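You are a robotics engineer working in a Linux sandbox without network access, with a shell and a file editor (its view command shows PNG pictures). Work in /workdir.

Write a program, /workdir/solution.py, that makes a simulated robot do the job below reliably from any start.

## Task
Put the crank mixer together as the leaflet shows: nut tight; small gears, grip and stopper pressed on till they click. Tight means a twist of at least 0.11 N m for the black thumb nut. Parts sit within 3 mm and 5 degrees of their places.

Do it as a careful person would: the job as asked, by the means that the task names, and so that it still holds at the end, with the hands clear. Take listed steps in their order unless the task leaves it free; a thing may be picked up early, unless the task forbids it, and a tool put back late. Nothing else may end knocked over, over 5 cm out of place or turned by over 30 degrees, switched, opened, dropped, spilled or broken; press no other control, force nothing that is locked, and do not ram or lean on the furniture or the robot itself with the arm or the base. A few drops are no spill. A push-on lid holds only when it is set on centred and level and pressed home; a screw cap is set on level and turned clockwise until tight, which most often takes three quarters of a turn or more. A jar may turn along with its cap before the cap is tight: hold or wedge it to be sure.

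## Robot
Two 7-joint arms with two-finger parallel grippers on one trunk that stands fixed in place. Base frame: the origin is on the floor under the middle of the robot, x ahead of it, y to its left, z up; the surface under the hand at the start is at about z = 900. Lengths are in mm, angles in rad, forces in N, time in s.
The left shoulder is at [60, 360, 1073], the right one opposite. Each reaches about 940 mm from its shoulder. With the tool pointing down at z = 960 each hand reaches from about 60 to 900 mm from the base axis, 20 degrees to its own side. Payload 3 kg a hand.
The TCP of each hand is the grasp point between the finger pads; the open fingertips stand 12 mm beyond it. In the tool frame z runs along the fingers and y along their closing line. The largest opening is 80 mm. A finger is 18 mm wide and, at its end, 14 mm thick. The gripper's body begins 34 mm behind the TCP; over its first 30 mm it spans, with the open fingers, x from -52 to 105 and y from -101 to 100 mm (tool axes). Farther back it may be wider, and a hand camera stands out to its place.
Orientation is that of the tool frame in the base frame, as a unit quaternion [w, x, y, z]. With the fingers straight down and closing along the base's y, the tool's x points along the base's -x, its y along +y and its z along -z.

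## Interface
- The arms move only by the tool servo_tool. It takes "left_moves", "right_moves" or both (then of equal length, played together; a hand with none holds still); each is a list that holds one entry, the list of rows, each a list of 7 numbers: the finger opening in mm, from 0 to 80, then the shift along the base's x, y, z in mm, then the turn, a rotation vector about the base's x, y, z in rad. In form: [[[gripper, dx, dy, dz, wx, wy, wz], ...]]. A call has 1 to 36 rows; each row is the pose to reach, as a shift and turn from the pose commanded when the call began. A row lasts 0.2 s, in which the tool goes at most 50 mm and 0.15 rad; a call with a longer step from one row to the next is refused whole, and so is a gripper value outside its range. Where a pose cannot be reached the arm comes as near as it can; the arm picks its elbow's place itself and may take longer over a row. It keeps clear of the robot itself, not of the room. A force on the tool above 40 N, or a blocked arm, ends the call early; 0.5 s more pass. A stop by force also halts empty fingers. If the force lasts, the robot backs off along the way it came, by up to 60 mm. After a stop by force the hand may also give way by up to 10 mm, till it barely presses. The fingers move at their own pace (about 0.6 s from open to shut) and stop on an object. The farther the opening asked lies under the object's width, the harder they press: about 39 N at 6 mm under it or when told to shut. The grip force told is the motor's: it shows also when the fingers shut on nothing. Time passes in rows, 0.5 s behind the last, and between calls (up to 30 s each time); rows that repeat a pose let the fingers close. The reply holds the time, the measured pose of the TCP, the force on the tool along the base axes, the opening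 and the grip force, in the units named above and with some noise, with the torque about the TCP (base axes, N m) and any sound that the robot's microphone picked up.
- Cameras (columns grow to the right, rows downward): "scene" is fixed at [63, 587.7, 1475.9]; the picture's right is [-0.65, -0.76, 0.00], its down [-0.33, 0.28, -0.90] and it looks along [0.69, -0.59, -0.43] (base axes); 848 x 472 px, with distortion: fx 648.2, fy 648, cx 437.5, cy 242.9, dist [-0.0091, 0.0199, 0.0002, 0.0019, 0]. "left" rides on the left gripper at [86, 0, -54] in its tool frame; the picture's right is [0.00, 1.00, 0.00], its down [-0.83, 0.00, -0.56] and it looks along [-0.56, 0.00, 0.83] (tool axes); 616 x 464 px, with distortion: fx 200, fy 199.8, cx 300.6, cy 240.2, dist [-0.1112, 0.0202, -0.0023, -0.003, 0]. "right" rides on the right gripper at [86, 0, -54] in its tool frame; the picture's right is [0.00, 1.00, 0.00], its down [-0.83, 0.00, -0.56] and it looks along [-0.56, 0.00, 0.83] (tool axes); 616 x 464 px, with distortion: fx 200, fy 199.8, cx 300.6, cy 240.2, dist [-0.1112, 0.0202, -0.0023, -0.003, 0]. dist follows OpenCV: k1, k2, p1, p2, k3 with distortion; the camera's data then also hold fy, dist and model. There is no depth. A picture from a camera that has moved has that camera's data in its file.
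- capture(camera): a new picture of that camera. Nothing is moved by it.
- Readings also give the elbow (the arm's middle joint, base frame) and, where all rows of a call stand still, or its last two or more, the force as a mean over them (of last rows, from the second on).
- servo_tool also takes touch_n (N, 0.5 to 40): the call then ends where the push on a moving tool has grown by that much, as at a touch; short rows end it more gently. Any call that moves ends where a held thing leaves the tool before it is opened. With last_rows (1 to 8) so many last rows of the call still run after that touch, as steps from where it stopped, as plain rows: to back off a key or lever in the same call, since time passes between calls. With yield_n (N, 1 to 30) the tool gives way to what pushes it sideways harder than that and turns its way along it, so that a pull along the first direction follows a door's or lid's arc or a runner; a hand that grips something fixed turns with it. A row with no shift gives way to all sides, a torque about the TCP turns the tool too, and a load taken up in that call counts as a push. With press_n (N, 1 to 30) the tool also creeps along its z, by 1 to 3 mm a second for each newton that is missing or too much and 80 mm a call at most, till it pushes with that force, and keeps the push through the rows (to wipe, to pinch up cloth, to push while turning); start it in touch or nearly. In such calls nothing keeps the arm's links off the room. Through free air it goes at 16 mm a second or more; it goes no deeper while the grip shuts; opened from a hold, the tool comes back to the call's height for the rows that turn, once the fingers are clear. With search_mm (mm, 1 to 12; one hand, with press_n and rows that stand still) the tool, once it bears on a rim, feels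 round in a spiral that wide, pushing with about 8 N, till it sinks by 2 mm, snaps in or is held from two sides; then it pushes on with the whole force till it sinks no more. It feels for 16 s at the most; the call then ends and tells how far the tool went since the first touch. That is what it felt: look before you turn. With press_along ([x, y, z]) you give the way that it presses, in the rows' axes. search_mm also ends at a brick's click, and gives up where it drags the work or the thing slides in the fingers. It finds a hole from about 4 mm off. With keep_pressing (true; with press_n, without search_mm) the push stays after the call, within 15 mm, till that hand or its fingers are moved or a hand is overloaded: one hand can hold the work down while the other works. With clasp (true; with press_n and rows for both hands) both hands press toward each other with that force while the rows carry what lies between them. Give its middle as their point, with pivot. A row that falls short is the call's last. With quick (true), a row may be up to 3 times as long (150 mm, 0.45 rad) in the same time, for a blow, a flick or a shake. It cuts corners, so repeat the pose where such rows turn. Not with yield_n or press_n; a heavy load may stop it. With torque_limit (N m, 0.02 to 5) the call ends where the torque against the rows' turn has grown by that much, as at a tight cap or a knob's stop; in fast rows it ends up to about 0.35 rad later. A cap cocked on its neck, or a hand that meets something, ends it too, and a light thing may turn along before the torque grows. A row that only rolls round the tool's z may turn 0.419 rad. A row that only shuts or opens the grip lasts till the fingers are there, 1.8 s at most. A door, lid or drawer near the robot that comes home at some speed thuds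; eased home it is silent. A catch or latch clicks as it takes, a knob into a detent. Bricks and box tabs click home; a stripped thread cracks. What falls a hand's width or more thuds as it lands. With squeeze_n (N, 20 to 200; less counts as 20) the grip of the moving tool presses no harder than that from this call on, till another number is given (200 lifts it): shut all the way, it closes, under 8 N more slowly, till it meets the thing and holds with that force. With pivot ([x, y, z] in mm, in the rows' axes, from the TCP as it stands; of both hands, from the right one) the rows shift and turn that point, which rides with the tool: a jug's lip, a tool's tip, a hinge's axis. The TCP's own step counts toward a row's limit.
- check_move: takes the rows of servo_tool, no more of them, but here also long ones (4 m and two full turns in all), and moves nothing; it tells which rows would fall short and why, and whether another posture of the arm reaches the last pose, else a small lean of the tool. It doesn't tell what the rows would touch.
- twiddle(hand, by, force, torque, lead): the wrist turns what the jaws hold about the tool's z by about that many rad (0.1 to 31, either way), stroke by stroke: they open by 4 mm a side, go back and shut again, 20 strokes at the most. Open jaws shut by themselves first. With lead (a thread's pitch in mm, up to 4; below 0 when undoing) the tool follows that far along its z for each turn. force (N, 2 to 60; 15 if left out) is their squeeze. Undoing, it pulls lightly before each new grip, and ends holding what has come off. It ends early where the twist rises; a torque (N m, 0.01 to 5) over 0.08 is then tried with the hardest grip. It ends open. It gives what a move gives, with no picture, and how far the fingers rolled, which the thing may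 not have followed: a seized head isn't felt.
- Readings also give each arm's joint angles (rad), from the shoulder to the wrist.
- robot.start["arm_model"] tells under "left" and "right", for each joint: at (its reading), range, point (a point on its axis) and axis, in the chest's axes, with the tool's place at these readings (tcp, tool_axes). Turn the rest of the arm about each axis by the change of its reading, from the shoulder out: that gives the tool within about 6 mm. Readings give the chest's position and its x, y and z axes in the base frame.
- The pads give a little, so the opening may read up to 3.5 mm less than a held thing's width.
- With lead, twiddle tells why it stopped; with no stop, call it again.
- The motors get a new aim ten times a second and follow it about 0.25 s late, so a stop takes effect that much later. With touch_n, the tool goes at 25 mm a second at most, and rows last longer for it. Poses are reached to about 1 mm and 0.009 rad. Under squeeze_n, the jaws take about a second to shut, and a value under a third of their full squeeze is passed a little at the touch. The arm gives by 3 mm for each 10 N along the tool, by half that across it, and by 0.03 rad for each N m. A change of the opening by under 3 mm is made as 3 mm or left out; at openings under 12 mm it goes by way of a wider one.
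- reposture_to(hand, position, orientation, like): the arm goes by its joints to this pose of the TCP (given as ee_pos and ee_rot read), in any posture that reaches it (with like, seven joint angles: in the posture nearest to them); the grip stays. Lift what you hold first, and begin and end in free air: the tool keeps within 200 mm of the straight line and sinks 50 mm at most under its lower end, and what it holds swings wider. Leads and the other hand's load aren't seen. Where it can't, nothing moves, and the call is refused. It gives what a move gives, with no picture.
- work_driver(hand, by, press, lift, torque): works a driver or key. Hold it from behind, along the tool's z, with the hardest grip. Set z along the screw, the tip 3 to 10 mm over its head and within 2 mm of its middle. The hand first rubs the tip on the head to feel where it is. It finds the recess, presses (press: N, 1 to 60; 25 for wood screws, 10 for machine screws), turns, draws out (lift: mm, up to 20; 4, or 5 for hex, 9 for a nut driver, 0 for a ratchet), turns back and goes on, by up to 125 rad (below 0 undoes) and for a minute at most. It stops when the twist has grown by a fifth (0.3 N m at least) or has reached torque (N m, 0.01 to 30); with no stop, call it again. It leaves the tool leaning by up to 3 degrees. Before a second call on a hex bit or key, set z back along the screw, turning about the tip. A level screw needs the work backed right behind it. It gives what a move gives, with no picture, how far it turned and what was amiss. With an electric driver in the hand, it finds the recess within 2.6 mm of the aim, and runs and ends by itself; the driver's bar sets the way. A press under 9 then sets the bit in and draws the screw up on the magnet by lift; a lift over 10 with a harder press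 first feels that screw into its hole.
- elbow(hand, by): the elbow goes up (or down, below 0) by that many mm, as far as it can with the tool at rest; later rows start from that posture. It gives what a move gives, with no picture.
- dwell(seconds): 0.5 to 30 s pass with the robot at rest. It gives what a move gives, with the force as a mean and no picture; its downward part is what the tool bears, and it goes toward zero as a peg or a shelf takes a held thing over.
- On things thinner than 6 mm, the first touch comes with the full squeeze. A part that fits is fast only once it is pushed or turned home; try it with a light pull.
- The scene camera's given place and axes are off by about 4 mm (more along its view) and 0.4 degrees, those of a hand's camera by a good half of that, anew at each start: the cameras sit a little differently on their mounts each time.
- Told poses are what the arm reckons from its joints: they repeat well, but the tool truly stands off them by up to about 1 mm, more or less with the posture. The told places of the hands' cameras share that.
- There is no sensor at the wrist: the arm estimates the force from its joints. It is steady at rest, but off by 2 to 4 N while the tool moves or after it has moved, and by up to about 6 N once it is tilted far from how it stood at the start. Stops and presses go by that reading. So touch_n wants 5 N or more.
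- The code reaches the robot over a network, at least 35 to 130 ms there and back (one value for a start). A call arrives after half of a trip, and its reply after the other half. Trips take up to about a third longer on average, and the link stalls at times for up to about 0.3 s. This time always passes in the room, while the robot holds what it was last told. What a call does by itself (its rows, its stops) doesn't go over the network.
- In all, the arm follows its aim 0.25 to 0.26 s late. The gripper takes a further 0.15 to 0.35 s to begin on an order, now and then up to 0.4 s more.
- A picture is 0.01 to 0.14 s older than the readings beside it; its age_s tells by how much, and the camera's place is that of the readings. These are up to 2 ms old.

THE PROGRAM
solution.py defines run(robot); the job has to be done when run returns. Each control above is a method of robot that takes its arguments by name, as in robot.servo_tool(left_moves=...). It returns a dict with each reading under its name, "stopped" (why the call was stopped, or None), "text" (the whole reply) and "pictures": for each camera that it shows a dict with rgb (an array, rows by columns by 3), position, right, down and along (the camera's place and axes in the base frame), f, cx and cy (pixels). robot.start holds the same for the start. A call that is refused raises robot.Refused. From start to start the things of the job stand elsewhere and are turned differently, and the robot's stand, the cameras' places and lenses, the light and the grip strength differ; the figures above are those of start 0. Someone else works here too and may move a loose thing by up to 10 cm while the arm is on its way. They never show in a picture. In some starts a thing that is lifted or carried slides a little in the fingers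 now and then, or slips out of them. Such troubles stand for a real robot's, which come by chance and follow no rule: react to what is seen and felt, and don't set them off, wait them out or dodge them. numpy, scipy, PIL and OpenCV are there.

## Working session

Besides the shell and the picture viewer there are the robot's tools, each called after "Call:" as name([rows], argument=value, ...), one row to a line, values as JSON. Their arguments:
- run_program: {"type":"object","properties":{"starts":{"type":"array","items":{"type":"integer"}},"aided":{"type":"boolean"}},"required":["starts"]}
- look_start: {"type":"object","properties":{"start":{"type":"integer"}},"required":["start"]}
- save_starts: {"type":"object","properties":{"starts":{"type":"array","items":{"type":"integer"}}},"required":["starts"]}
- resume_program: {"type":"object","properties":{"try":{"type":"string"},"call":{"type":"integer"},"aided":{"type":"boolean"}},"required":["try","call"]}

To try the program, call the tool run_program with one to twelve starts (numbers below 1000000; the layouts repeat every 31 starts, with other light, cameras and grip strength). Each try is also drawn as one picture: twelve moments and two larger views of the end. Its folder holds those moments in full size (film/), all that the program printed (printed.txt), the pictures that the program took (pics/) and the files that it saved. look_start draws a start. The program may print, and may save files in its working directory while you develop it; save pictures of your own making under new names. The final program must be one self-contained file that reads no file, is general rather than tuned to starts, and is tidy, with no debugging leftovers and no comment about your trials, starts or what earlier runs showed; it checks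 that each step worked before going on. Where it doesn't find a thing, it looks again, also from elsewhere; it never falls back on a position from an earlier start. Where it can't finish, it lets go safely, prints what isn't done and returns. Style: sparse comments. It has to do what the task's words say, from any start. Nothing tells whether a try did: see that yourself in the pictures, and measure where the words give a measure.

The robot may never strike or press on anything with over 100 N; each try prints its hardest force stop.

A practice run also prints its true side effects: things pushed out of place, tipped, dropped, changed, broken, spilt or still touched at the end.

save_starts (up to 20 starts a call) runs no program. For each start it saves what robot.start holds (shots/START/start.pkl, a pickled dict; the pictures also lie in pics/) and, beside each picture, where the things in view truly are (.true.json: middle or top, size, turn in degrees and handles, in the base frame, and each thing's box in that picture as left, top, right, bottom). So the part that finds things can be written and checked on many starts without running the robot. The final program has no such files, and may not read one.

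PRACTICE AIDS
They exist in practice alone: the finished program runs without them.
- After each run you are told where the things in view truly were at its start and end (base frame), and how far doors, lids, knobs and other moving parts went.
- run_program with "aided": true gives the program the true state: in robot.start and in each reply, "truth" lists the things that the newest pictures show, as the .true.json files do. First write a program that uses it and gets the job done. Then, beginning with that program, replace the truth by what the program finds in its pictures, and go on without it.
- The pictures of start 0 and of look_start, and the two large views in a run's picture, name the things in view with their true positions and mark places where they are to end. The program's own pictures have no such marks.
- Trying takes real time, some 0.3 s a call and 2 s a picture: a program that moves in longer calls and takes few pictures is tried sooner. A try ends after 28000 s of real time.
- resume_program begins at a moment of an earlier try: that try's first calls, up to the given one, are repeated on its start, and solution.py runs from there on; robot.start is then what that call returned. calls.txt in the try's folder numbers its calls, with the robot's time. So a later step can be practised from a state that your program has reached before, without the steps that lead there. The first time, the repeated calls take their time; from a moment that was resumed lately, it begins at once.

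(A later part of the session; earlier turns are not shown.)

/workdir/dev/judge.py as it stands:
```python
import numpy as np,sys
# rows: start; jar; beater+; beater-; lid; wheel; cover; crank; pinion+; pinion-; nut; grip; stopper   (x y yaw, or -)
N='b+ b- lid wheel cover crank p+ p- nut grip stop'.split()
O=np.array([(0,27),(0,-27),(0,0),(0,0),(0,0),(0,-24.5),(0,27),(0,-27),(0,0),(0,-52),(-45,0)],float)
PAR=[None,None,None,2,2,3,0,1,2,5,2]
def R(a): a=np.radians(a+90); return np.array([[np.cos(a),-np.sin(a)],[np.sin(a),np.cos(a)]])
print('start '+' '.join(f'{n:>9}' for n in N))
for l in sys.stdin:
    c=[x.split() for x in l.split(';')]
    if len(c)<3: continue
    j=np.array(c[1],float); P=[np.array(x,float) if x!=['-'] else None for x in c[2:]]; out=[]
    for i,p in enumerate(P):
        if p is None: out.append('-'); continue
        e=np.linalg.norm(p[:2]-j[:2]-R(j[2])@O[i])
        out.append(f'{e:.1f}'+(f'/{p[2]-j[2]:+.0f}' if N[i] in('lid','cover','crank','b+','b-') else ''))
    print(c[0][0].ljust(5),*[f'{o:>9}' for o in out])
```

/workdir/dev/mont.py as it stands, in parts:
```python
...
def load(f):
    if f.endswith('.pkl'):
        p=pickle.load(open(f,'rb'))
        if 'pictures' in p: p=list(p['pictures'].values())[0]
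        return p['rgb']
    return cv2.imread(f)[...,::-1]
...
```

View /workdir/pics/end050.png

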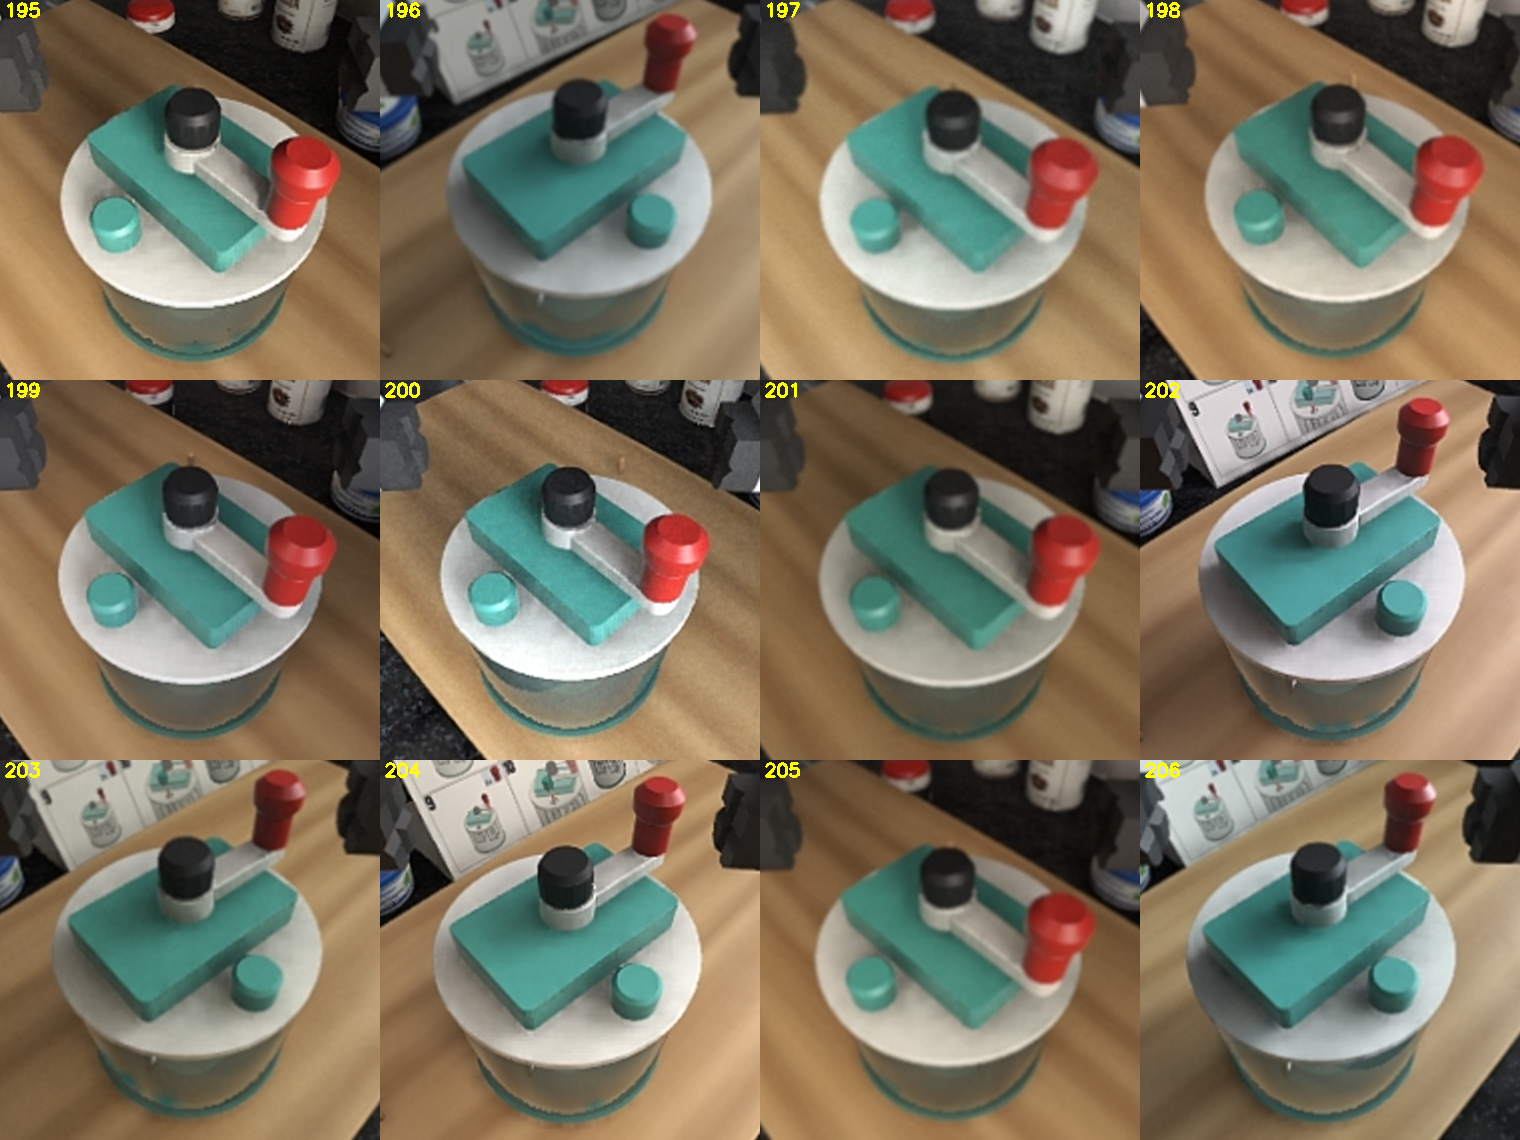

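Call:
run_program(starts=[207,208,209,210,211,212,213,214,215,216,217,218])

```text
start 207: the program ran to its end; ended at 579 s after 342 calls; force stops 0; side effects: none; picture: runs/051_start207/film.png
truly, at the start (base frame, mm): mixer jar middle [660.0, 40.0, 1010.0], turned -90.0 degrees; wire beater middle [785.0, 165.0, 1013.0], turned -90.0 degrees; wire beater middle [700.0, 165.0, 1013.0], turned -90.0 degrees; geared lid middle [730.0, 315.0, 991.0], turned -90.0 degrees; large yellow gear middle [590.0, 200.0, 979.0], turned -90.0 degrees; gear cover middle [755.0, -120.0, 973.0], turned -90.0 degrees; white crank middle [615.0, -119.0, 976.0], turned -90.0 degrees; small red gear middle [590.0, 355.0, 970.0], turned -90.0 degrees; small red gear middle [590.0, 290.0, 970.0], turned -90.0 degrees; black thumb nut middle [615.0, -230.0, 972.0], turned -90.0 degrees; red crank grip middle [755.0, -230.0, 980.0], turned -90.0 degrees; teal stopper middle [685.0, -295.0, 974.0], turned -90.0 degrees; pastry board middle [685.0, 40.0, 942.0], turned -90.0 degrees
truly, at the end (base frame, mm): mixer jar middle [661.0, 39.0, 1010.0], turned -91.0 degrees; wire beater middle [661.0, 66.0, 1022.0], turned -91.0 degrees; wire beater middle [661.0, 12.0, 1022.0], turned -92.0 degrees; geared lid middle [661.0, 39.0, 1076.0], turned -90.0 degrees; gear cover middle [661.0, 39.0, 1070.0], turned -89.0 degrees; white crank middle [660.0, 15.0, 1091.0], turned -92.0 degrees; black thumb nut middle [661.0, 39.0, 1100.0], turned -90.0 degrees; red crank grip middle [659.0, -14.0, 1103.0], turned -92.0 degrees; teal stopper middle [616.0, 39.0, 1065.0], turned -88.0 degrees; kitchen scale middle [750.0, 520.0, 909.0], turned -90.0 degrees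; silicone spatula middle [590.0, 720.0, 906.0], turned -90.0 degrees
truly, parts that move: kitchen scale tare button slides from 0 (shut) to 2 (open) mm: -0 at the start, -0 to -0 on the way, -0 at the end; dial turns from 0 (shut) to 355 (open) degrees: 0 at the start, 0 to 0 on the way, 0 at the end
The mixer is assembled.

start 208: the program ran to its end; ended at 563 s after 334 calls; force stops 0; side effects: none; picture: runs/051_start208/film.png
truly, at the start (base frame, mm): mixer jar middle [660.0, 40.0, 1010.0], turned -90.0 degrees; wire beater middle [785.0, 165.0, 1013.0], turned -90.0 degrees; wire beater middle [700.0, 165.0, 1013.0], turned -90.0 degrees; geared lid middle [730.0, 315.0, 991.0], turned -90.0 degrees; large yellow gear middle [590.0, 200.0, 979.0], turned -90.0 degrees; gear cover middle [755.0, -120.0, 973.0], turned -90.0 degrees; white crank middle [615.0, -119.0, 976.0], turned -90.0 degrees; small red gear middle [590.0, 355.0, 970.0], turned -90.0 degrees; small red gear middle [590.0, 290.0, 970.0], turned -90.0 degrees; black thumb nut middle [615.0, -230.0, 972.0], turned -90.0 degrees; red crank grip middle [755.0, -230.0, 980.0], turned -90.0 degrees; teal stopper middle [685.0, -295.0, 974.0], turned -90.0 degrees; kitchen scale tare button middle [664.0, 465.0, 919.0], slid to -0.0 (shut 0.0, open 2.0); pastry board middle [685.0, 40.0, 942.0], turned -90.0 degrees; dial middle [890.0, 350.0, 948.0], turned to 0.0 degrees (shut 0.0, open 355.0); kitchen scale middle [750.0, 520.0, 909.0], turned -90.0 degrees
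truly, at the end (base frame, mm): mixer jar middle [662.0, 40.0, 1010.0], turned -92.0 degrees; wire beater middle [663.0, 67.0, 1022.0], turned -92.0 degrees; wire beater middle [661.0, 12.0, 1023.0], turned -93.0 degrees; geared lid middle [662.0, 39.0, 1076.0], turned -92.0 degrees; large yellow gear middle [662.0, 40.0, 1076.0], turned -90.0 degrees; gear cover middle [661.0, 39.0, 1070.0], turned -91.0 degrees; white crank middle [661.0, 15.0, 1091.0], turned -91.0 degrees; small red gear middle [663.0, 67.0, 1068.0], turned -91.0 degrees; small red gear middle [661.0, 12.0, 1068.0], turned -92.0 degrees; black thumb nut middle [662.0, 39.0, 1100.0], turned -91.0 degrees; red crank grip middle [660.0, -13.0, 1103.0], turned -92.0 degrees; teal stopper middle [617.0, 41.0, 1065.0], turned -90.0 degrees; kitchen scale tare button middle [664.0, 465.0, 919.0], slid to -0.0 (shut 0.0, open 2.0); kitchen scale middle [750.0, 520.0, 909.0], turned -90.0 degrees; silicone spatula middle [590.0, 720.0, 906.0], turned -90.0 degrees
truly, parts that move: kitchen scale tare button slides from 0 (shut) to 2 (open) mm: -0 at the start, -0 to -0 on the way, -0 at the end; dial turns from 0 (shut) to 355 (open) degrees: 0 at the start, 0 to 0 on the way, 0 at the end
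The mixer is assembled.

start 209: the program ran to its end; ended at 600 s after 341 calls; force stops 0; side effects: none; picture: runs/051_start209/film.png
truly, at the start (base frame, mm): mixer jar middle [660.0, 40.0, 1010.0], turned -90.0 degrees; wire beater middle [785.0, 165.0, 1013.0], turned -90.0 degrees; wire beater middle [700.0, 165.0, 1013.0], turned -90.0 degrees; geared lid middle [730.0, 315.0, 991.0], turned -90.0 degrees; large yellow gear middle [590.0, 200.0, 979.0], turned -90.0 degrees; gear cover middle [755.0, -120.0, 973.0], turned -90.0 degrees; white crank middle [615.0, -119.0, 976.0], turned -90.0 degrees; small red gear middle [590.0, 355.0, 970.0], turned -90.0 degrees; small red gear middle [590.0, 290.0, 970.0], turned -90.0 degrees; black thumb nut middle [615.0, -230.0, 972.0], turned -90.0 degrees; red crank grip middle [755.0, -230.0, 980.0], turned -90.0 degrees; teal stopper middle [685.0, -295.0, 974.0], turned -90.0 degrees; pastry board middle [685.0, 40.0, 942.0], turned -90.0 degrees; kitchen scale tare button middle [664.0, 465.0, 919.0], slid to -0.0 (shut 0.0, open 2.0)
truly, at the end (base frame, mm): mixer jar middle [661.0, 40.0, 1010.0], turned -91.0 degrees; wire beater middle [661.0, 67.0, 1023.0], turned -91.0 degrees; wire beater middle [661.0, 13.0, 1022.0], turned -92.0 degrees; geared lid middle [660.0, 40.0, 1076.0], turned -90.0 degrees; gear cover middle [659.0, 41.0, 1070.0], turned -90.0 degrees; white crank middle [659.0, 16.0, 1091.0], turned -90.0 degrees; black thumb nut middle [660.0, 40.0, 1100.0], turned -90.0 degrees; red crank grip middle [659.0, -12.0, 1103.0], turned -95.0 degrees; teal stopper middle [615.0, 40.0, 1065.0], turned -89.0 degrees; kitchen scale tare button middle [664.0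, 465.0, 919.0], slid to -0.0 (shut 0.0, open 2.0); kitchen scale middle [750.0, 520.0, 909.0], turned -90.0 degrees; silicone spatula middle [590.0, 720.0, 906.0], turned -90.0 degrees
truly, parts that move: kitchen scale tare button slides from 0 (shut) to 2 (open) mm: -0 at the start, -0 to -0 on the way, -0 at the end; dial turns from 0 (shut) to 355 (open) degrees: 0 at the start, 0 to 0 on the way, 0 at the end
The mixer is assembled.

start 210: the program ran to its end; ended at 606 s after 352 calls; force stops 0; side effects: none; picture: runs/051_start210/film.png
truly, at the start (base frame, mm): mixer jar middle [710.0, 40.0, 1010.0], turned -90.0 degrees; wire beater middle [835.0, 165.0, 1013.0], turned -90.0 degrees; wire beater middle [750.0, 165.0, 1013.0], turned -90.0 degrees; geared lid middle [780.0, 315.0, 991.0], turned -90.0 degrees; large yellow gear middle [640.0, 200.0, 979.0], turned -90.0 degrees; gear cover middle [805.0, -120.0, 973.0], turned -90.0 degrees; white crank middle [665.0, -119.0, 976.0], turned -90.0 degrees; small red gear middle [640.0, 355.0, 970.0], turned -90.0 degrees; small red gear middle [640.0, 290.0, 970.0], turned -90.0 degrees; black thumb nut middle [665.0, -230.0, 972.0], turned -90.0 degrees; red crank grip middle [805.0, -230.0, 980.0], turned -90.0 degrees; teal stopper middle [735.0, -295.0, 974.0], turned -90.0 degrees; pastry board middle [735.0, 40.0, 942.0], turned -90.0 degrees
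truly, at the end (base frame, mm): mixer jar middle [682.0, 35.0, 1010.0], turned -91.0 degrees; wire beater middle [683.0, 62.0, 1022.0], turned -92.0 degrees; wire beater middle [682.0, 8.0, 1022.0], turned -92.0 degrees; geared lid middle [683.0, 35.0, 1076.0], turned -90.0 degrees; gear cover middle [683.0, 36.0, 1070.0], turned -90.0 degrees; white crank middle [683.0, 10.0, 1091.0], turned -91.0 degrees; black thumb nut middle [683.0, 35.0, 1100.0], turned -90.0 degrees; red crank grip middle [682.0, -18.0, 1103.0], turned -91.0 degrees; teal stopper middle [638.0, 35.0, 1065.0], turned -90.0 degrees
truly, parts that move: kitchen scale tare button slides from 0 (shut) to 2 (open) mm: -0 at the start, -0 to -0 on the way, -0 at the end; dial turns from 0 (shut) to 355 (open) degrees: 0 at the start, 0 to 0 on the way, 0 at the end
The mixer is assembled.

start 211: the program ran to its end; ended at 563 s after 330 calls; force stops 0; side effects: none; picture: runs/051_start211/film.png
truly, at the start (base frame, mm): mixer jar middle [660.0, 40.0, 1010.0], turned -90.0 degrees; wire beater middle [785.0, 165.0, 1013.0], turned -90.0 degrees; wire beater middle [700.0, 165.0, 1013.0], turned -90.0 degrees; geared lid middle [730.0, 315.0, 991.0], turned -90.0 degrees; large yellow gear middle [590.0, 200.0, 979.0], turned -90.0 degrees; gear cover middle [755.0, -120.0, 973.0], turned -90.0 degrees; white crank middle [615.0, -119.0, 976.0], turned -90.0 degrees; small red gear middle [590.0, 355.0, 970.0], turned -90.0 degrees; small red gear middle [590.0, 290.0, 970.0], turned -90.0 degrees; black thumb nut middle [615.0, -230.0, 972.0], turned -90.0 degrees; red crank grip middle [755.0, -230.0, 980.0], turned -90.0 degrees; teal stopper middle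 [685.0, -295.0, 974.0], turned -90.0 degrees; pastry board middle [685.0, 40.0, 942.0], turned -90.0 degrees; kitchen scale tare button middle [664.0, 465.0, 919.0], slid to -0.0 (shut 0.0, open 2.0); dial middle [890.0, 350.0, 948.0], turned to 0.0 degrees (shut 0.0, open 355.0); kitchen timer middle [890.0, 350.0, 917.0], turned -90.0 degrees
truly, at the end (base frame, mm): mixer jar middle [661.0, 40.0, 1010.0], turned -104.0 degrees; wire beater middle [667.0, 66.0, 1022.0], turned -105.0 degrees; wire beater middle [654.0, 13.0, 1023.0], turned -105.0 degrees; geared lid middle [660.0, 40.0, 1076.0], turned -104.0 degrees; large yellow gear middle [661.0, 39.0, 1076.0], turned -102.0 degrees; gear cover middle [660.0, 40.0, 1070.0], turned -103.0 degrees; white crank middle [655.0, 16.0, 1091.0], turned -104.0 degrees; small red gear middle [667.0, 66.0, 1068.0], turned -106.0 degrees; small red gear middle [654.0, 13.0, 1068.0], turned -104.0 degrees; black thumb nut middle [660.0, 40.0, 1100.0], turned -103.0 degrees; red crank grip middle [648.0, -11.0, 1103.0], turned -94.0 degrees; teal stopper middle [616.0, 51.0, 1065.0], turned -90.0 degrees; kitchen scale middle [750.0, 520.0, 909.0], turned -90.0 degrees; silicone spatula middle [590.0, 720.0, 906.0], turned -90.0 degrees
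truly, parts that move: kitchen scale tare button slides from 0 (shut) to 2 (open) mm: -0 at the start, -0 to -0 on the way, -0 at the end; dial turns from 0 (shut) to 355 (open) degrees: 0 at the start, 0 to 0 on the way, 0 at the end
The mixer is assembled.

start 212: the program ran to its end; ended at 539 s after 329 calls; force stops 0; side effects: none; picture: runs/051_start212/film.png
truly, at the start (base frame, mm): mixer jar middle [710.0, 40.0, 1010.0], turned -90.0 degrees; wire beater middle [835.0, 165.0, 1013.0], turned -90.0 degrees; wire beater middle [750.0, 165.0, 1013.0], turned -90.0 degrees; geared lid middle [780.0, 315.0, 991.0], turned -90.0 degrees; large yellow gear middle [640.0, 200.0, 979.0], turned -90.0 degrees; gear cover middle [805.0, -120.0, 973.0], turned -90.0 degrees; white crank middle [665.0, -119.0, 976.0], turned -90.0 degrees; small red gear middle [640.0, 355.0, 970.0], turned -90.0 degrees; small red gear middle [640.0, 290.0, 970.0], turned -90.0 degrees; black thumb nut middle [665.0, -230.0, 972.0], turned -90.0 degrees; red crank grip middle [805.0, -230.0, 980.0], turned -90.0 degrees; teal stopper middle [735.0, -295.0, 974.0], turned -90.0 degrees
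truly, at the end (base frame, mm): mixer jar middle [681.0, 35.0, 1010.0], turned -94.0 degrees; wire beater middle [683.0, 62.0, 1023.0], turned -94.0 degrees; wire beater middle [679.0, 8.0, 1022.0], turned -95.0 degrees; geared lid middle [681.0, 35.0, 1076.0], turned -95.0 degrees; large yellow gear middle [681.0, 35.0, 1076.0], turned -95.0 degrees; gear cover middle [681.0, 35.0, 1070.0], turned -94.0 degrees; white crank middle [680.0, 11.0, 1091.0], turned -94.0 degrees; small red gear middle [683.0, 62.0, 1068.0], turned -95.0 degrees; small red gear middle [679.0, 8.0, 1068.0], turned -95.0 degrees; black thumb nut middle [681.0, 35.0, 1100.0], turned -116.0 degrees; red crank grip middle [677.0, -17.0, 1103.0], turned -90.0 degrees; teal stopper middle [636.0, 39.0, 1065.0], turned -90.0 degrees; kitchen scale tare button middle [714.0, 465.0, 919.0], slid to -0.0 (shut 0.0, open 2.0)
truly, parts that move: kitchen scale tare button slides from 0 (shut) to 2 (open) mm: -0 at the start, -0 to -0 on the way, -0 at the end; dial turns from 0 (shut) to 355 (open) degrees: 0 at the start, 0 to 0 on the way, 0 at the end
The mixer is assembled.

start 213: the program ran to its end; ended at 627 s after 357 calls; force stops 0; side effects: none; picture: runs/051_start213/film.png
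truly, at the start (base frame, mm): mixer jar middle [660.0, 40.0, 1010.0], turned -90.0 degrees; wire beater middle [785.0, 165.0, 1013.0], turned -90.0 degrees; wire beater middle [700.0, 165.0, 1013.0], turned -90.0 degrees; geared lid middle [730.0, 315.0, 991.0], turned -90.0 degrees; large yellow gear middle [590.0, 200.0, 979.0], turned -90.0 degrees; gear cover middle [755.0, -120.0, 973.0], turned -90.0 degrees; white crank middle [615.0, -119.0, 976.0], turned -90.0 degrees; small red gear middle [590.0, 355.0, 970.0], turned -90.0 degrees; small red gear middle [590.0, 290.0, 970.0], turned -90.0 degrees; black thumb nut middle [615.0, -230.0, 972.0], turned -90.0 degrees; red crank grip middle [755.0, -230.0, 980.0], turned -90.0 degrees; teal stopper middle [685.0, -295.0, 974.0], turned -90.0 degrees; pastry board middle [685.0, 40.0, 942.0], turned -90.0 degrees; kitchen scale tare button middle [664.0, 465.0, 919.0], slid to -0.0 (shut 0.0, open 2.0)
truly, at the end (base frame, mm): mixer jar middle [660.0, 39.0, 1010.0], turned -91.0 degrees; wire beater middle [660.0, 66.0, 1022.0], turned -91.0 degrees; wire beater middle [660.0, 12.0, 1023.0], turned -91.0 degrees; geared lid middle [659.0, 39.0, 1076.0], turned -91.0 degrees; gear cover middle [659.0, 39.0, 1070.0], turned -90.0 degrees; white crank middle [658.0, 16.0, 1091.0], turned -90.0 degrees; black thumb nut middle [659.0, 39.0, 1100.0], turned -91.0 degrees; red crank grip middle [659.0, -13.0, 1103.0], turned -92.0 degrees; teal stopper middle [614.0, 40.0, 1065.0], turned -77.0 degrees; kitchen scale middle [750.0, 520.0, 909.0], turned -90.0 degrees; silicone spatula middle [590.0, 720.0, 906.0], turned -90.0 degrees
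truly, parts that move: kitchen scale tare button slides from 0 (shut) to 2 (open) mm: -0 at the start, -0 to -0 on the way, -0 at the end; dial turns from 0 (shut) to 355 (open) degrees: 0 at the start, 0 to 0 on the way, 0 at the end
stopper: it slipped out of the fingers
The mixer is assembled.

start 214: the program ran to its end; ended at 903 s after 472 calls; force stops 0; side effects: none; picture: runs/051_start214/film.png
truly, at the start (base frame, mm): mixer jar middle [660.0, 40.0, 1010.0], turned -90.0 degrees; wire beater middle [785.0, 165.0, 1013.0], turned -90.0 degrees; wire beater middle [700.0, 165.0, 1013.0], turned -90.0 degrees; geared lid middle [730.0, 315.0, 991.0], turned -90.0 degrees; large yellow gear middle [590.0, 200.0, 979.0], turned -90.0 degrees; gear cover middle [755.0, -120.0, 973.0], turned -90.0 degrees; white crank middle [615.0, -119.0, 976.0], turned -90.0 degrees; small red gear middle [590.0, 355.0, 970.0], turned -90.0 degrees; small red gear middle [590.0, 290.0, 970.0], turned -90.0 degrees; black thumb nut middle [615.0, -230.0, 972.0], turned -90.0 degrees; red crank grip middle [755.0, -230.0, 980.0], turned -90.0 degrees; teal stopper middle [685.0, -295.0, 974.0], turned -90.0 degrees; kitchen scale tare button middle [664.0, 465.0, 919.0], slid to -0.0 (shut 0.0, open 2.0); pastry board middle [685.0, 40.0, 942.0], turned -90.0 degrees
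truly, at the end (base frame, mm): mixer jar middle [689.0, 8.0, 1010.0], turned -103.0 degrees; wire beater middle [695.0, 34.0, 1022.0], turned -105.0 degrees; wire beater middle [683.0, -18.0, 1023.0], turned -105.0 degrees; geared lid middle [689.0, 8.0, 1076.0], turned -104.0 degrees; gear cover middle [689.0, 8.0, 1070.0], turned -103.0 degrees; white crank middle [683.0, -15.0, 1091.0], turned -104.0 degrees; black thumb nut middle [689.0, 8.0, 1100.0], turned -103.0 degrees; red crank grip middle [676.0, -42.0, 1103.0], turned -101.0 degrees; teal stopper middle [645.0, 19.0, 1065.0], turned -129.0 degrees; kitchen scale middle [750.0, 520.0, 909.0], turned -90.0 degrees; silicone spatula middle [590.0, 720.0, 906.0], turned -90.0 degrees
truly, parts that move: kitchen scale tare button slides from 0 (shut) to 2 (open) mm: -0 at the start, -0 to -0 on the way, -0 at the end; dial turns from 0 (shut) to 355 (open) degrees: 0 at the start, 0 to 0 on the way, 0 at the end
small gear: it slipped out of the fingers
small gear: it has been moved
small gear: it has been moved
stopper: it slipped out of the fingers
The mixer is assembled.

start 215: the program ran to its end; ended at 555 s after 325 calls; force stops 0; side effects: none; picture: runs/051_start215/film.png
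truly, at the start (base frame, mm): mixer jar middle [660.0, 40.0, 1010.0], turned -90.0 degrees; wire beater middle [785.0, 165.0, 1013.0], turned -90.0 degrees; wire beater middle [700.0, 165.0, 1013.0], turned -90.0 degrees; geared lid middle [730.0, 315.0, 991.0], turned -90.0 degrees; large yellow gear middle [590.0, 200.0, 979.0], turned -90.0 degrees; gear cover middle [755.0, -120.0, 973.0], turned -90.0 degrees; white crank middle [615.0, -119.0, 976.0], turned -90.0 degrees; small red gear middle [590.0, 355.0, 970.0], turned -90.0 degrees; small red gear middle [590.0, 290.0, 970.0], turned -90.0 degrees; black thumb nut middle [615.0, -230.0, 972.0], turned -90.0 degrees; red crank grip middle [755.0, -230.0, 980.0], turned -90.0 degrees; teal stopper middle [685.0, -295.0, 974.0], turned -90.0 degrees; kitchen scale tare button middle [664.0, 465.0, 919.0], slid to -0.0 (shut 0.0, open 2.0); pastry board middle [685.0, 40.0, 942.0], turned -90.0 degrees
truly, at the end (base frame, mm): mixer jar middle [661.0, 39.0, 1010.0], turned -92.0 degrees; wire beater middle [662.0, 66.0, 1023.0], turned -93.0 degrees; wire beater middle [660.0, 12.0, 1023.0], turned -93.0 degrees; geared lid middle [660.0, 40.0, 1076.0], turned -93.0 degrees; large yellow gear middle [660.0, 39.0, 1076.0], turned -93.0 degrees; gear cover middle [660.0, 40.0, 1070.0], turned -92.0 degrees; white crank middle [658.0, 15.0, 1091.0], turned -93.0 degrees; small red gear middle [662.0, 66.0, 1068.0], turned -93.0 degrees; small red gear middle [659.0, 13.0, 1068.0], turned -93.0 degrees; black thumb nut middle [660.0, 40.0, 1100.0], turned -94.0 degrees; red crank grip middle [657.0, -14.0, 1103.0], turned -91.0 degrees; teal stopper middle [615.0, 42.0, 1065.0], turned -90.0 degrees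; kitchen scale tare button middle [664.0, 465.0, 919.0], slid to -0.0 (shut 0.0, open 2.0); kitchen scale middle [750.0, 520.0, 909.0], turned -90.0 degrees; silicone spatula middle [590.0, 720.0, 906.0], turned -90.0 degrees
truly, parts that move: kitchen scale tare button slides from 0 (shut) to 2 (open) mm: -0 at the start, -0 to -0 on the way, -0 at the end; dial turns from 0 (shut) to 355 (open) degrees: 0 at the start, 0 to 0 on the way, 0 at the end
small gear: it has been moved
The mixer is assembled.

start 216: the program ran to its end; ended at 628 s after 354 calls; force stops 0; side effects: none; picture: runs/051_start216/film.png
truly, at the start (base frame, mm): mixer jar middle [660.0, 40.0, 1010.0], turned -90.0 degrees; wire beater middle [785.0, 165.0, 1013.0], turned -90.0 degrees; wire beater middle [700.0, 165.0, 1013.0], turned -90.0 degrees; geared lid middle [730.0, 315.0, 991.0], turned -90.0 degrees; large yellow gear middle [590.0, 200.0, 979.0], turned -90.0 degrees; gear cover middle [755.0, -120.0, 973.0], turned -90.0 degrees; white crank middle [615.0, -119.0, 976.0], turned -90.0 degrees; small red gear middle [590.0, 355.0, 970.0], turned -90.0 degrees; small red gear middle [590.0, 290.0, 970.0], turned -90.0 degrees; black thumb nut middle [615.0, -230.0, 972.0], turned -90.0 degrees; red crank grip middle [755.0, -230.0, 980.0], turned -90.0 degrees; teal stopper middle [685.0, -295.0, 974.0], turned -90.0 degrees; kitchen scale tare button middle [664.0, 465.0, 919.0], slid to -0.0 (shut 0.0, open 2.0); pastry board middle [685.0, 40.0, 942.0], turned -90.0 degrees; dial middle [890.0, 350.0, 948.0], turned to 0.0 degrees (shut 0.0, open 355.0); kitchen scale middle [750.0, 520.0, 909.0], turned -90.0 degrees
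truly, at the end (base frame, mm): mixer jar middle [661.0, 40.0, 1010.0], turned -91.0 degrees; wire beater middle [661.0, 67.0, 1022.0], turned -92.0 degrees; wire beater middle [661.0, 13.0, 1022.0], turned -93.0 degrees; geared lid middle [661.0, 41.0, 1076.0], turned -91.0 degrees; gear cover middle [661.0, 41.0, 1070.0], turned -90.0 degrees; white crank middle [660.0, 16.0, 1091.0], turned -90.0 degrees; black thumb nut middle [661.0, 41.0, 1100.0], turned -103.0 degrees; red crank grip middle [660.0, -12.0, 1103.0], turned -90.0 degrees; teal stopper middle [616.0, 41.0, 1065.0], turned -88.0 degrees; kitchen scale middle [750.0, 520.0, 909.0], turned -90.0 degrees; silicone spatula middle [590.0, 720.0, 906.0], turned -90.0 degrees
truly, parts that move: kitchen scale tare button slides from 0 (shut) to 2 (open) mm: -0 at the start, -0 to -0 on the way, -0 at the end; dial turns from 0 (shut) to 355 (open) degrees: 0 at the start, 0 to 0 on the way, 0 at the end
small gear: it slipped out of the fingers
The mixer is assembled.

start 217: the program ran to its end; ended at 580 s after 339 calls; force stops 0; side effects: none; picture: runs/051_start217/film.png
truly, at the start (base frame, mm): mixer jar middle [710.0, -10.0, 1010.0], turned -90.0 degrees; wire beater middle [835.0, 115.0, 1013.0], turned -90.0 degrees; wire beater middle [750.0, 115.0, 1013.0], turned -90.0 degrees; geared lid middle [780.0, 265.0, 991.0], turned -90.0 degrees; large yellow gear middle [640.0, 150.0, 979.0], turned -90.0 degrees; gear cover middle [805.0, -170.0, 973.0], turned -90.0 degrees; white crank middle [665.0, -169.0, 976.0], turned -90.0 degrees; small red gear middle [640.0, 305.0, 970.0], turned -90.0 degrees; small red gear middle [640.0, 240.0, 970.0],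 turned -90.0 degrees; black thumb nut middle [665.0, -280.0, 972.0], turned -90.0 degrees; red crank grip middle [805.0, -280.0, 980.0], turned -90.0 degrees; teal stopper middle [735.0, -345.0, 974.0], turned -90.0 degrees; kitchen scale tare button middle [714.0, 415.0, 919.0], slid to -0.0 (shut 0.0, open 2.0)
truly, at the end (base frame, mm): mixer jar middle [691.0, 1.0, 1010.0], turned -90.0 degrees; wire beater middle [691.0, 27.0, 1023.0], turned 180.0 degrees; geared lid middle [690.0, -1.0, 1076.0], turned -90.0 degrees; large yellow gear middle [690.0, 0.0, 1076.0], turned -90.0 degrees; gear cover middle [690.0, -1.0, 1070.0], turned -89.0 degrees; white crank middle [690.0, -24.0, 1091.0], turned -90.0 degrees; small red gear middle [690.0, 27.0, 1068.0], turned -92.0 degrees; small red gear middle [691.0, -27.0, 1068.0], turned -91.0 degrees; black thumb nut middle [690.0, -1.0, 1100.0], turned -90.0 degrees; red crank grip middle [690.0, -53.0, 1103.0], turned -93.0 degrees; teal stopper middle [645.0, -1.0, 1065.0], turned -90.0 degrees; kitchen scale tare button middle [714.0, 415.0, 919.0], slid to -0.0 (shut 0.0, open 2.0); silicone spatula middle [640.0, 670.0, 906.0], turned -90.0 degrees; kitchen scale middle [800.0, 470.0, 909.0], turned -90.0 degrees
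truly, parts that move: kitchen scale tare button slides from 0 (shut) to 2 (open) mm: -0 at the start, -0 to -0 on the way, -0 at the end; dial turns from 0 (shut) to 355 (open) degrees: 0 at the start, 0 to 0 on the way, 0 at the end
The mixer is assembled.

start 218: the program ran to its end; ended at 599 s after 344 calls; force stops 0; side effects: none; picture: runs/051_start218/film.png
truly, at the start (base frame, mm): mixer jar middle [660.0, 40.0, 1010.0], turned -90.0 degrees; wire beater middle [785.0, 165.0, 1013.0], turned -90.0 degrees; wire beater middle [700.0, 165.0, 1013.0], turned -90.0 degrees; geared lid middle [730.0, 315.0, 991.0], turned -90.0 degrees; large yellow gear middle [590.0, 200.0, 979.0], turned -90.0 degrees; gear cover middle [755.0, -120.0, 973.0], turned -90.0 degrees; white crank middle [615.0, -119.0, 976.0], turned -90.0 degrees; small red gear middle [590.0, 355.0, 970.0], turned -90.0 degrees; small red gear middle [590.0, 290.0, 970.0], turned -90.0 degrees; black thumb nut middle [615.0, -230.0, 972.0], turned -90.0 degrees; red crank grip middle [755.0, -230.0, 980.0], turned -90.0 degrees; teal stopper middle [685.0, -295.0, 974.0], turned -90.0 degrees; pastry board middle [685.0, 40.0, 942.0], turned -90.0 degrees
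truly, at the end (base frame, mm): mixer jar middle [660.0, 40.0, 1010.0], turned -90.0 degrees; wire beater middle [660.0, 67.0, 1022.0], turned -91.0 degrees; wire beater middle [660.0, 13.0, 1022.0], turned -92.0 degrees; geared lid middle [661.0, 40.0, 1076.0], turned -90.0 degrees; gear cover middle [661.0, 40.0, 1070.0], turned -89.0 degrees; white crank middle [661.0, 15.0, 1091.0], turned -91.0 degrees; black thumb nut middle [661.0, 40.0, 1100.0], turned -89.0 degrees; red crank grip middle [660.0, -13.0, 1103.0], turned -92.0 degrees; teal stopper middle [616.0, 40.0, 1065.0], turned -89.0 degrees; kitchen scale tare button middle [664.0, 465.0, 919.0], slid to -0.0 (shut 0.0, open 2.0); kitchen scale middle [750.0, 520.0, 909.0], turned -90.0 degrees; silicone spatula middle [590.0, 720.0, 906.0], turned -90.0 degrees
truly, parts that move: kitchen scale tare button slides from 0 (shut) to 2 (open) mm: -0 at the start, -0 to -0 on the way, -0 at the end; dial turns from 0 (shut) to 355 (open) degrees: 0 at the start, 0 to 0 on the way, 0 at the end
stopper: it has been moved
The mixer is assembled.
```

```bash
cd /workdir && python3 dev/judge.py <<'EOF'
207; 661 39 -91; 661 66 -91; 661 12 -92; 661 39 -90; -; 661 39 -89; 660 15 -92; -; -; 661 39; 659 -14; 616 39
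208; 662 40 -92; 663 67 -92; 661 12 -93; 662 39 -92; 662 40; 661 39 -91; 661 15 -91; 663 67; 661 12; 662 39; 660 -13; 617 41
209; 661 40 -91; 661 67 -91; 661 13 -92; 660 40 -90; -; 659 41 -90; 659 16 -90; -; -; 660 40; 659 -12; 615 40
210; 682 35 -91; 683 62 -92; 682 8 -92; 683 35 -90; -; 683 36 -90; 683 10 -91; -; -; 683 35; 682 -18; 638 35
211; 661 40 -104; 667 66 -105; 654 13 -105; 660 40 -104; 661 39; 660 40 -103; 655 16 -104; 667 66; 654 13; 660 40; 648 -11; 616 51
212; 681 35 -94; 683 62 -94; 679 8 -95; 681 35 -95; 681 35; 681 35 -94; 680 11 -94; 683 62; 679 8; 681 35; 677 -17; 636 39
213; 660 39 -91; 660 66 -91; 660 12 -91; 659 39 -91; -; 659 39 -90; 658 16 -90; -; -; 659 39; 659 -13; 614 40
214; 689 8 -103; 695 34 -105; 683 -18 -105; 689 8 -104; -; 689 8 -103; 683 -15 -104; -; -; 689 8; 676 -42; 645 19
215; 661 39 -92; 662 66 -93; 660 12 -93; 660 40 -93; 660 39; 660 40 -92; 658 15 -93; 662 66; 659 13; 660 40; 657 -14; 615 42
216; 661 40 -91; 661 67 -92; 661 13 -93; 661 41 -91; -; 661 41 -90; 660 16 -90; -; -; 661 41; 660 -12; 616 41
217; 691 1 -90; 691 27 -90; -; 690 -1 -90; 690 0; 690 -1 -89; 690 -24 -90; 690 27; 691 -27; 690 -1; 690 -53; 645 -1
218; 660 40 -90; 660 67 -91; 660 13 -92; 661 40 -90; -; 661 40 -89; 661 15 -91; -; -; 661 40; 660 -13; 616 40
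EOF
cat runs/05[01]_start*/printed.txt | sort | uniq -c; grep -l slipped runs/05[01]_start*/printed.txt | wc -l; md5sum solution.py runs/051_start218/solution.py
python3 - <<'EOF'
import cv2,glob,json,numpy as np
J={207:(661,39),208:(662,40),209:(661,40),210:(682,35),211:(661,40),212:(681,35),213:(660,39),214:(689,8),215:(661,39),216:(661,40),217:(691,1),218:(660,40)}
ims=[]
for s,(x,y) in J.items():
    f=sorted(glob.glob(f'runs/051_start{s}/pics/*.png'))[-1]; c=json.load(open(f[:-3]+'json')); im=cv2.imread(f)
    q=(np.array([x,y,1050.])-c['position'])@np.array([c['right'],c['down'],c['along']]).T
    u,v=q[:2]/q[2]*c['f']+(c['cx'],c['cy']); k=1.7
    t=cv2.warpAffine(im,np.array([[-k,0,160+k*u],[0,-k,160+k*v]]),(320,320),flags=cv2.INTER_CUBIC)
    cv2.putText(t,str(s),(4,16),0,0.6,(0,255,255),2); ims.append(t)
cv2.imwrite('pics/end051.png',np.vstack([np.hstack(ims[i:i+4]) for i in (0,4,8)]))
EOF
```

```text
start        b+        b-       lid     wheel     cover     crank        p+        p-       nut      grip      stop
207      0.5/+0    0.5/-1    0.0/+1         -    0.0/+2    0.8/-1         -         -       0.0       1.5       0.8
208      0.1/+0    1.0/-1    1.0/+0       0.0    1.4/+1    0.5/+1       0.1       1.0       1.0       1.0       0.6
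209      0.5/+0    0.5/-1    1.0/+1         -    2.2/+1    1.6/+1         -         -       1.0       1.1       1.3
210      0.5/-1    0.5/-1    1.0/+1         -    1.4/+1    1.5/+0         -         -       1.0       1.4       1.3
211      0.6/-1    0.9/-1    1.0/+0       1.0    1.0/+1    0.2/+0       0.6       0.9       1.0       0.7       1.3
212      0.1/+0    0.1/-1    0.0/-1       0.0    0.0/+0    0.8/+0       0.1       0.1       0.0       0.4       0.9
213      0.5/+0    0.5/+0    1.0/+0         -    1.0/+1    2.2/+1         -         -       1.0       0.1       1.0
214      0.3/-2    0.3/-2    0.0/-1         -    0.0/+0    1.0/-1         -         -       0.0       1.5       0.9
215      0.1/-1    0.1/-1    1.4/-1       1.0    1.4/+0    2.2/-1       0.1       1.4       1.4       2.4       1.8
216      0.5/-1    0.5/-2    1.0/+0         -    1.0/+1    0.8/+1         -         -       1.0       0.1       0.2
217      1.0/+0         -    2.2/+0       1.4    2.2/+1    1.1/+0       1.4       1.0       2.2       2.2       2.2
218      0.0/-1    0.0/-2    1.0/+0         -    1.0/+1    1.1/-1         -         -       1.0       1.0       1.0
     24 The mixer is assembled.
      1 beater: it slipped out of the fingers
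      1 cover: it has been moved
      2 grip: it has been moved
      2 grip: it slipped out of the fingers
      2 lid: it slipped out of the fingers
      4 small gear: it has been moved
      6 small gear: it slipped out of the fingers
      1 stopper: it has been moved
      2 stopper: it slipped out of the fingers
8
4438ffcb067e4261b2ad8a8979f8ea18  solution.py
4438ffcb067e4261b2ad8a8979f8ea18  runs/051_start218/solution.py
```

View /workdir/pics/end051.png

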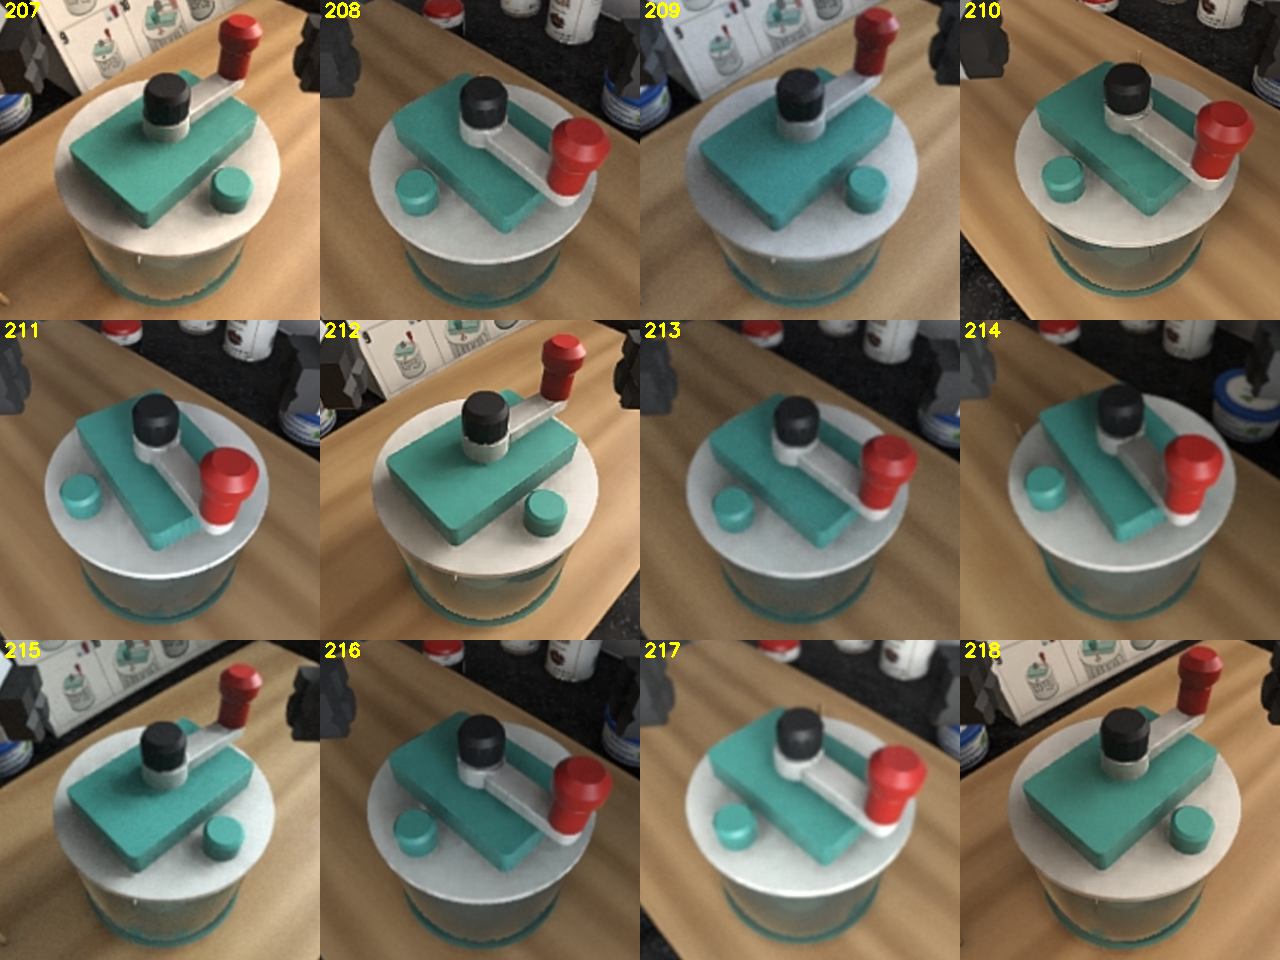

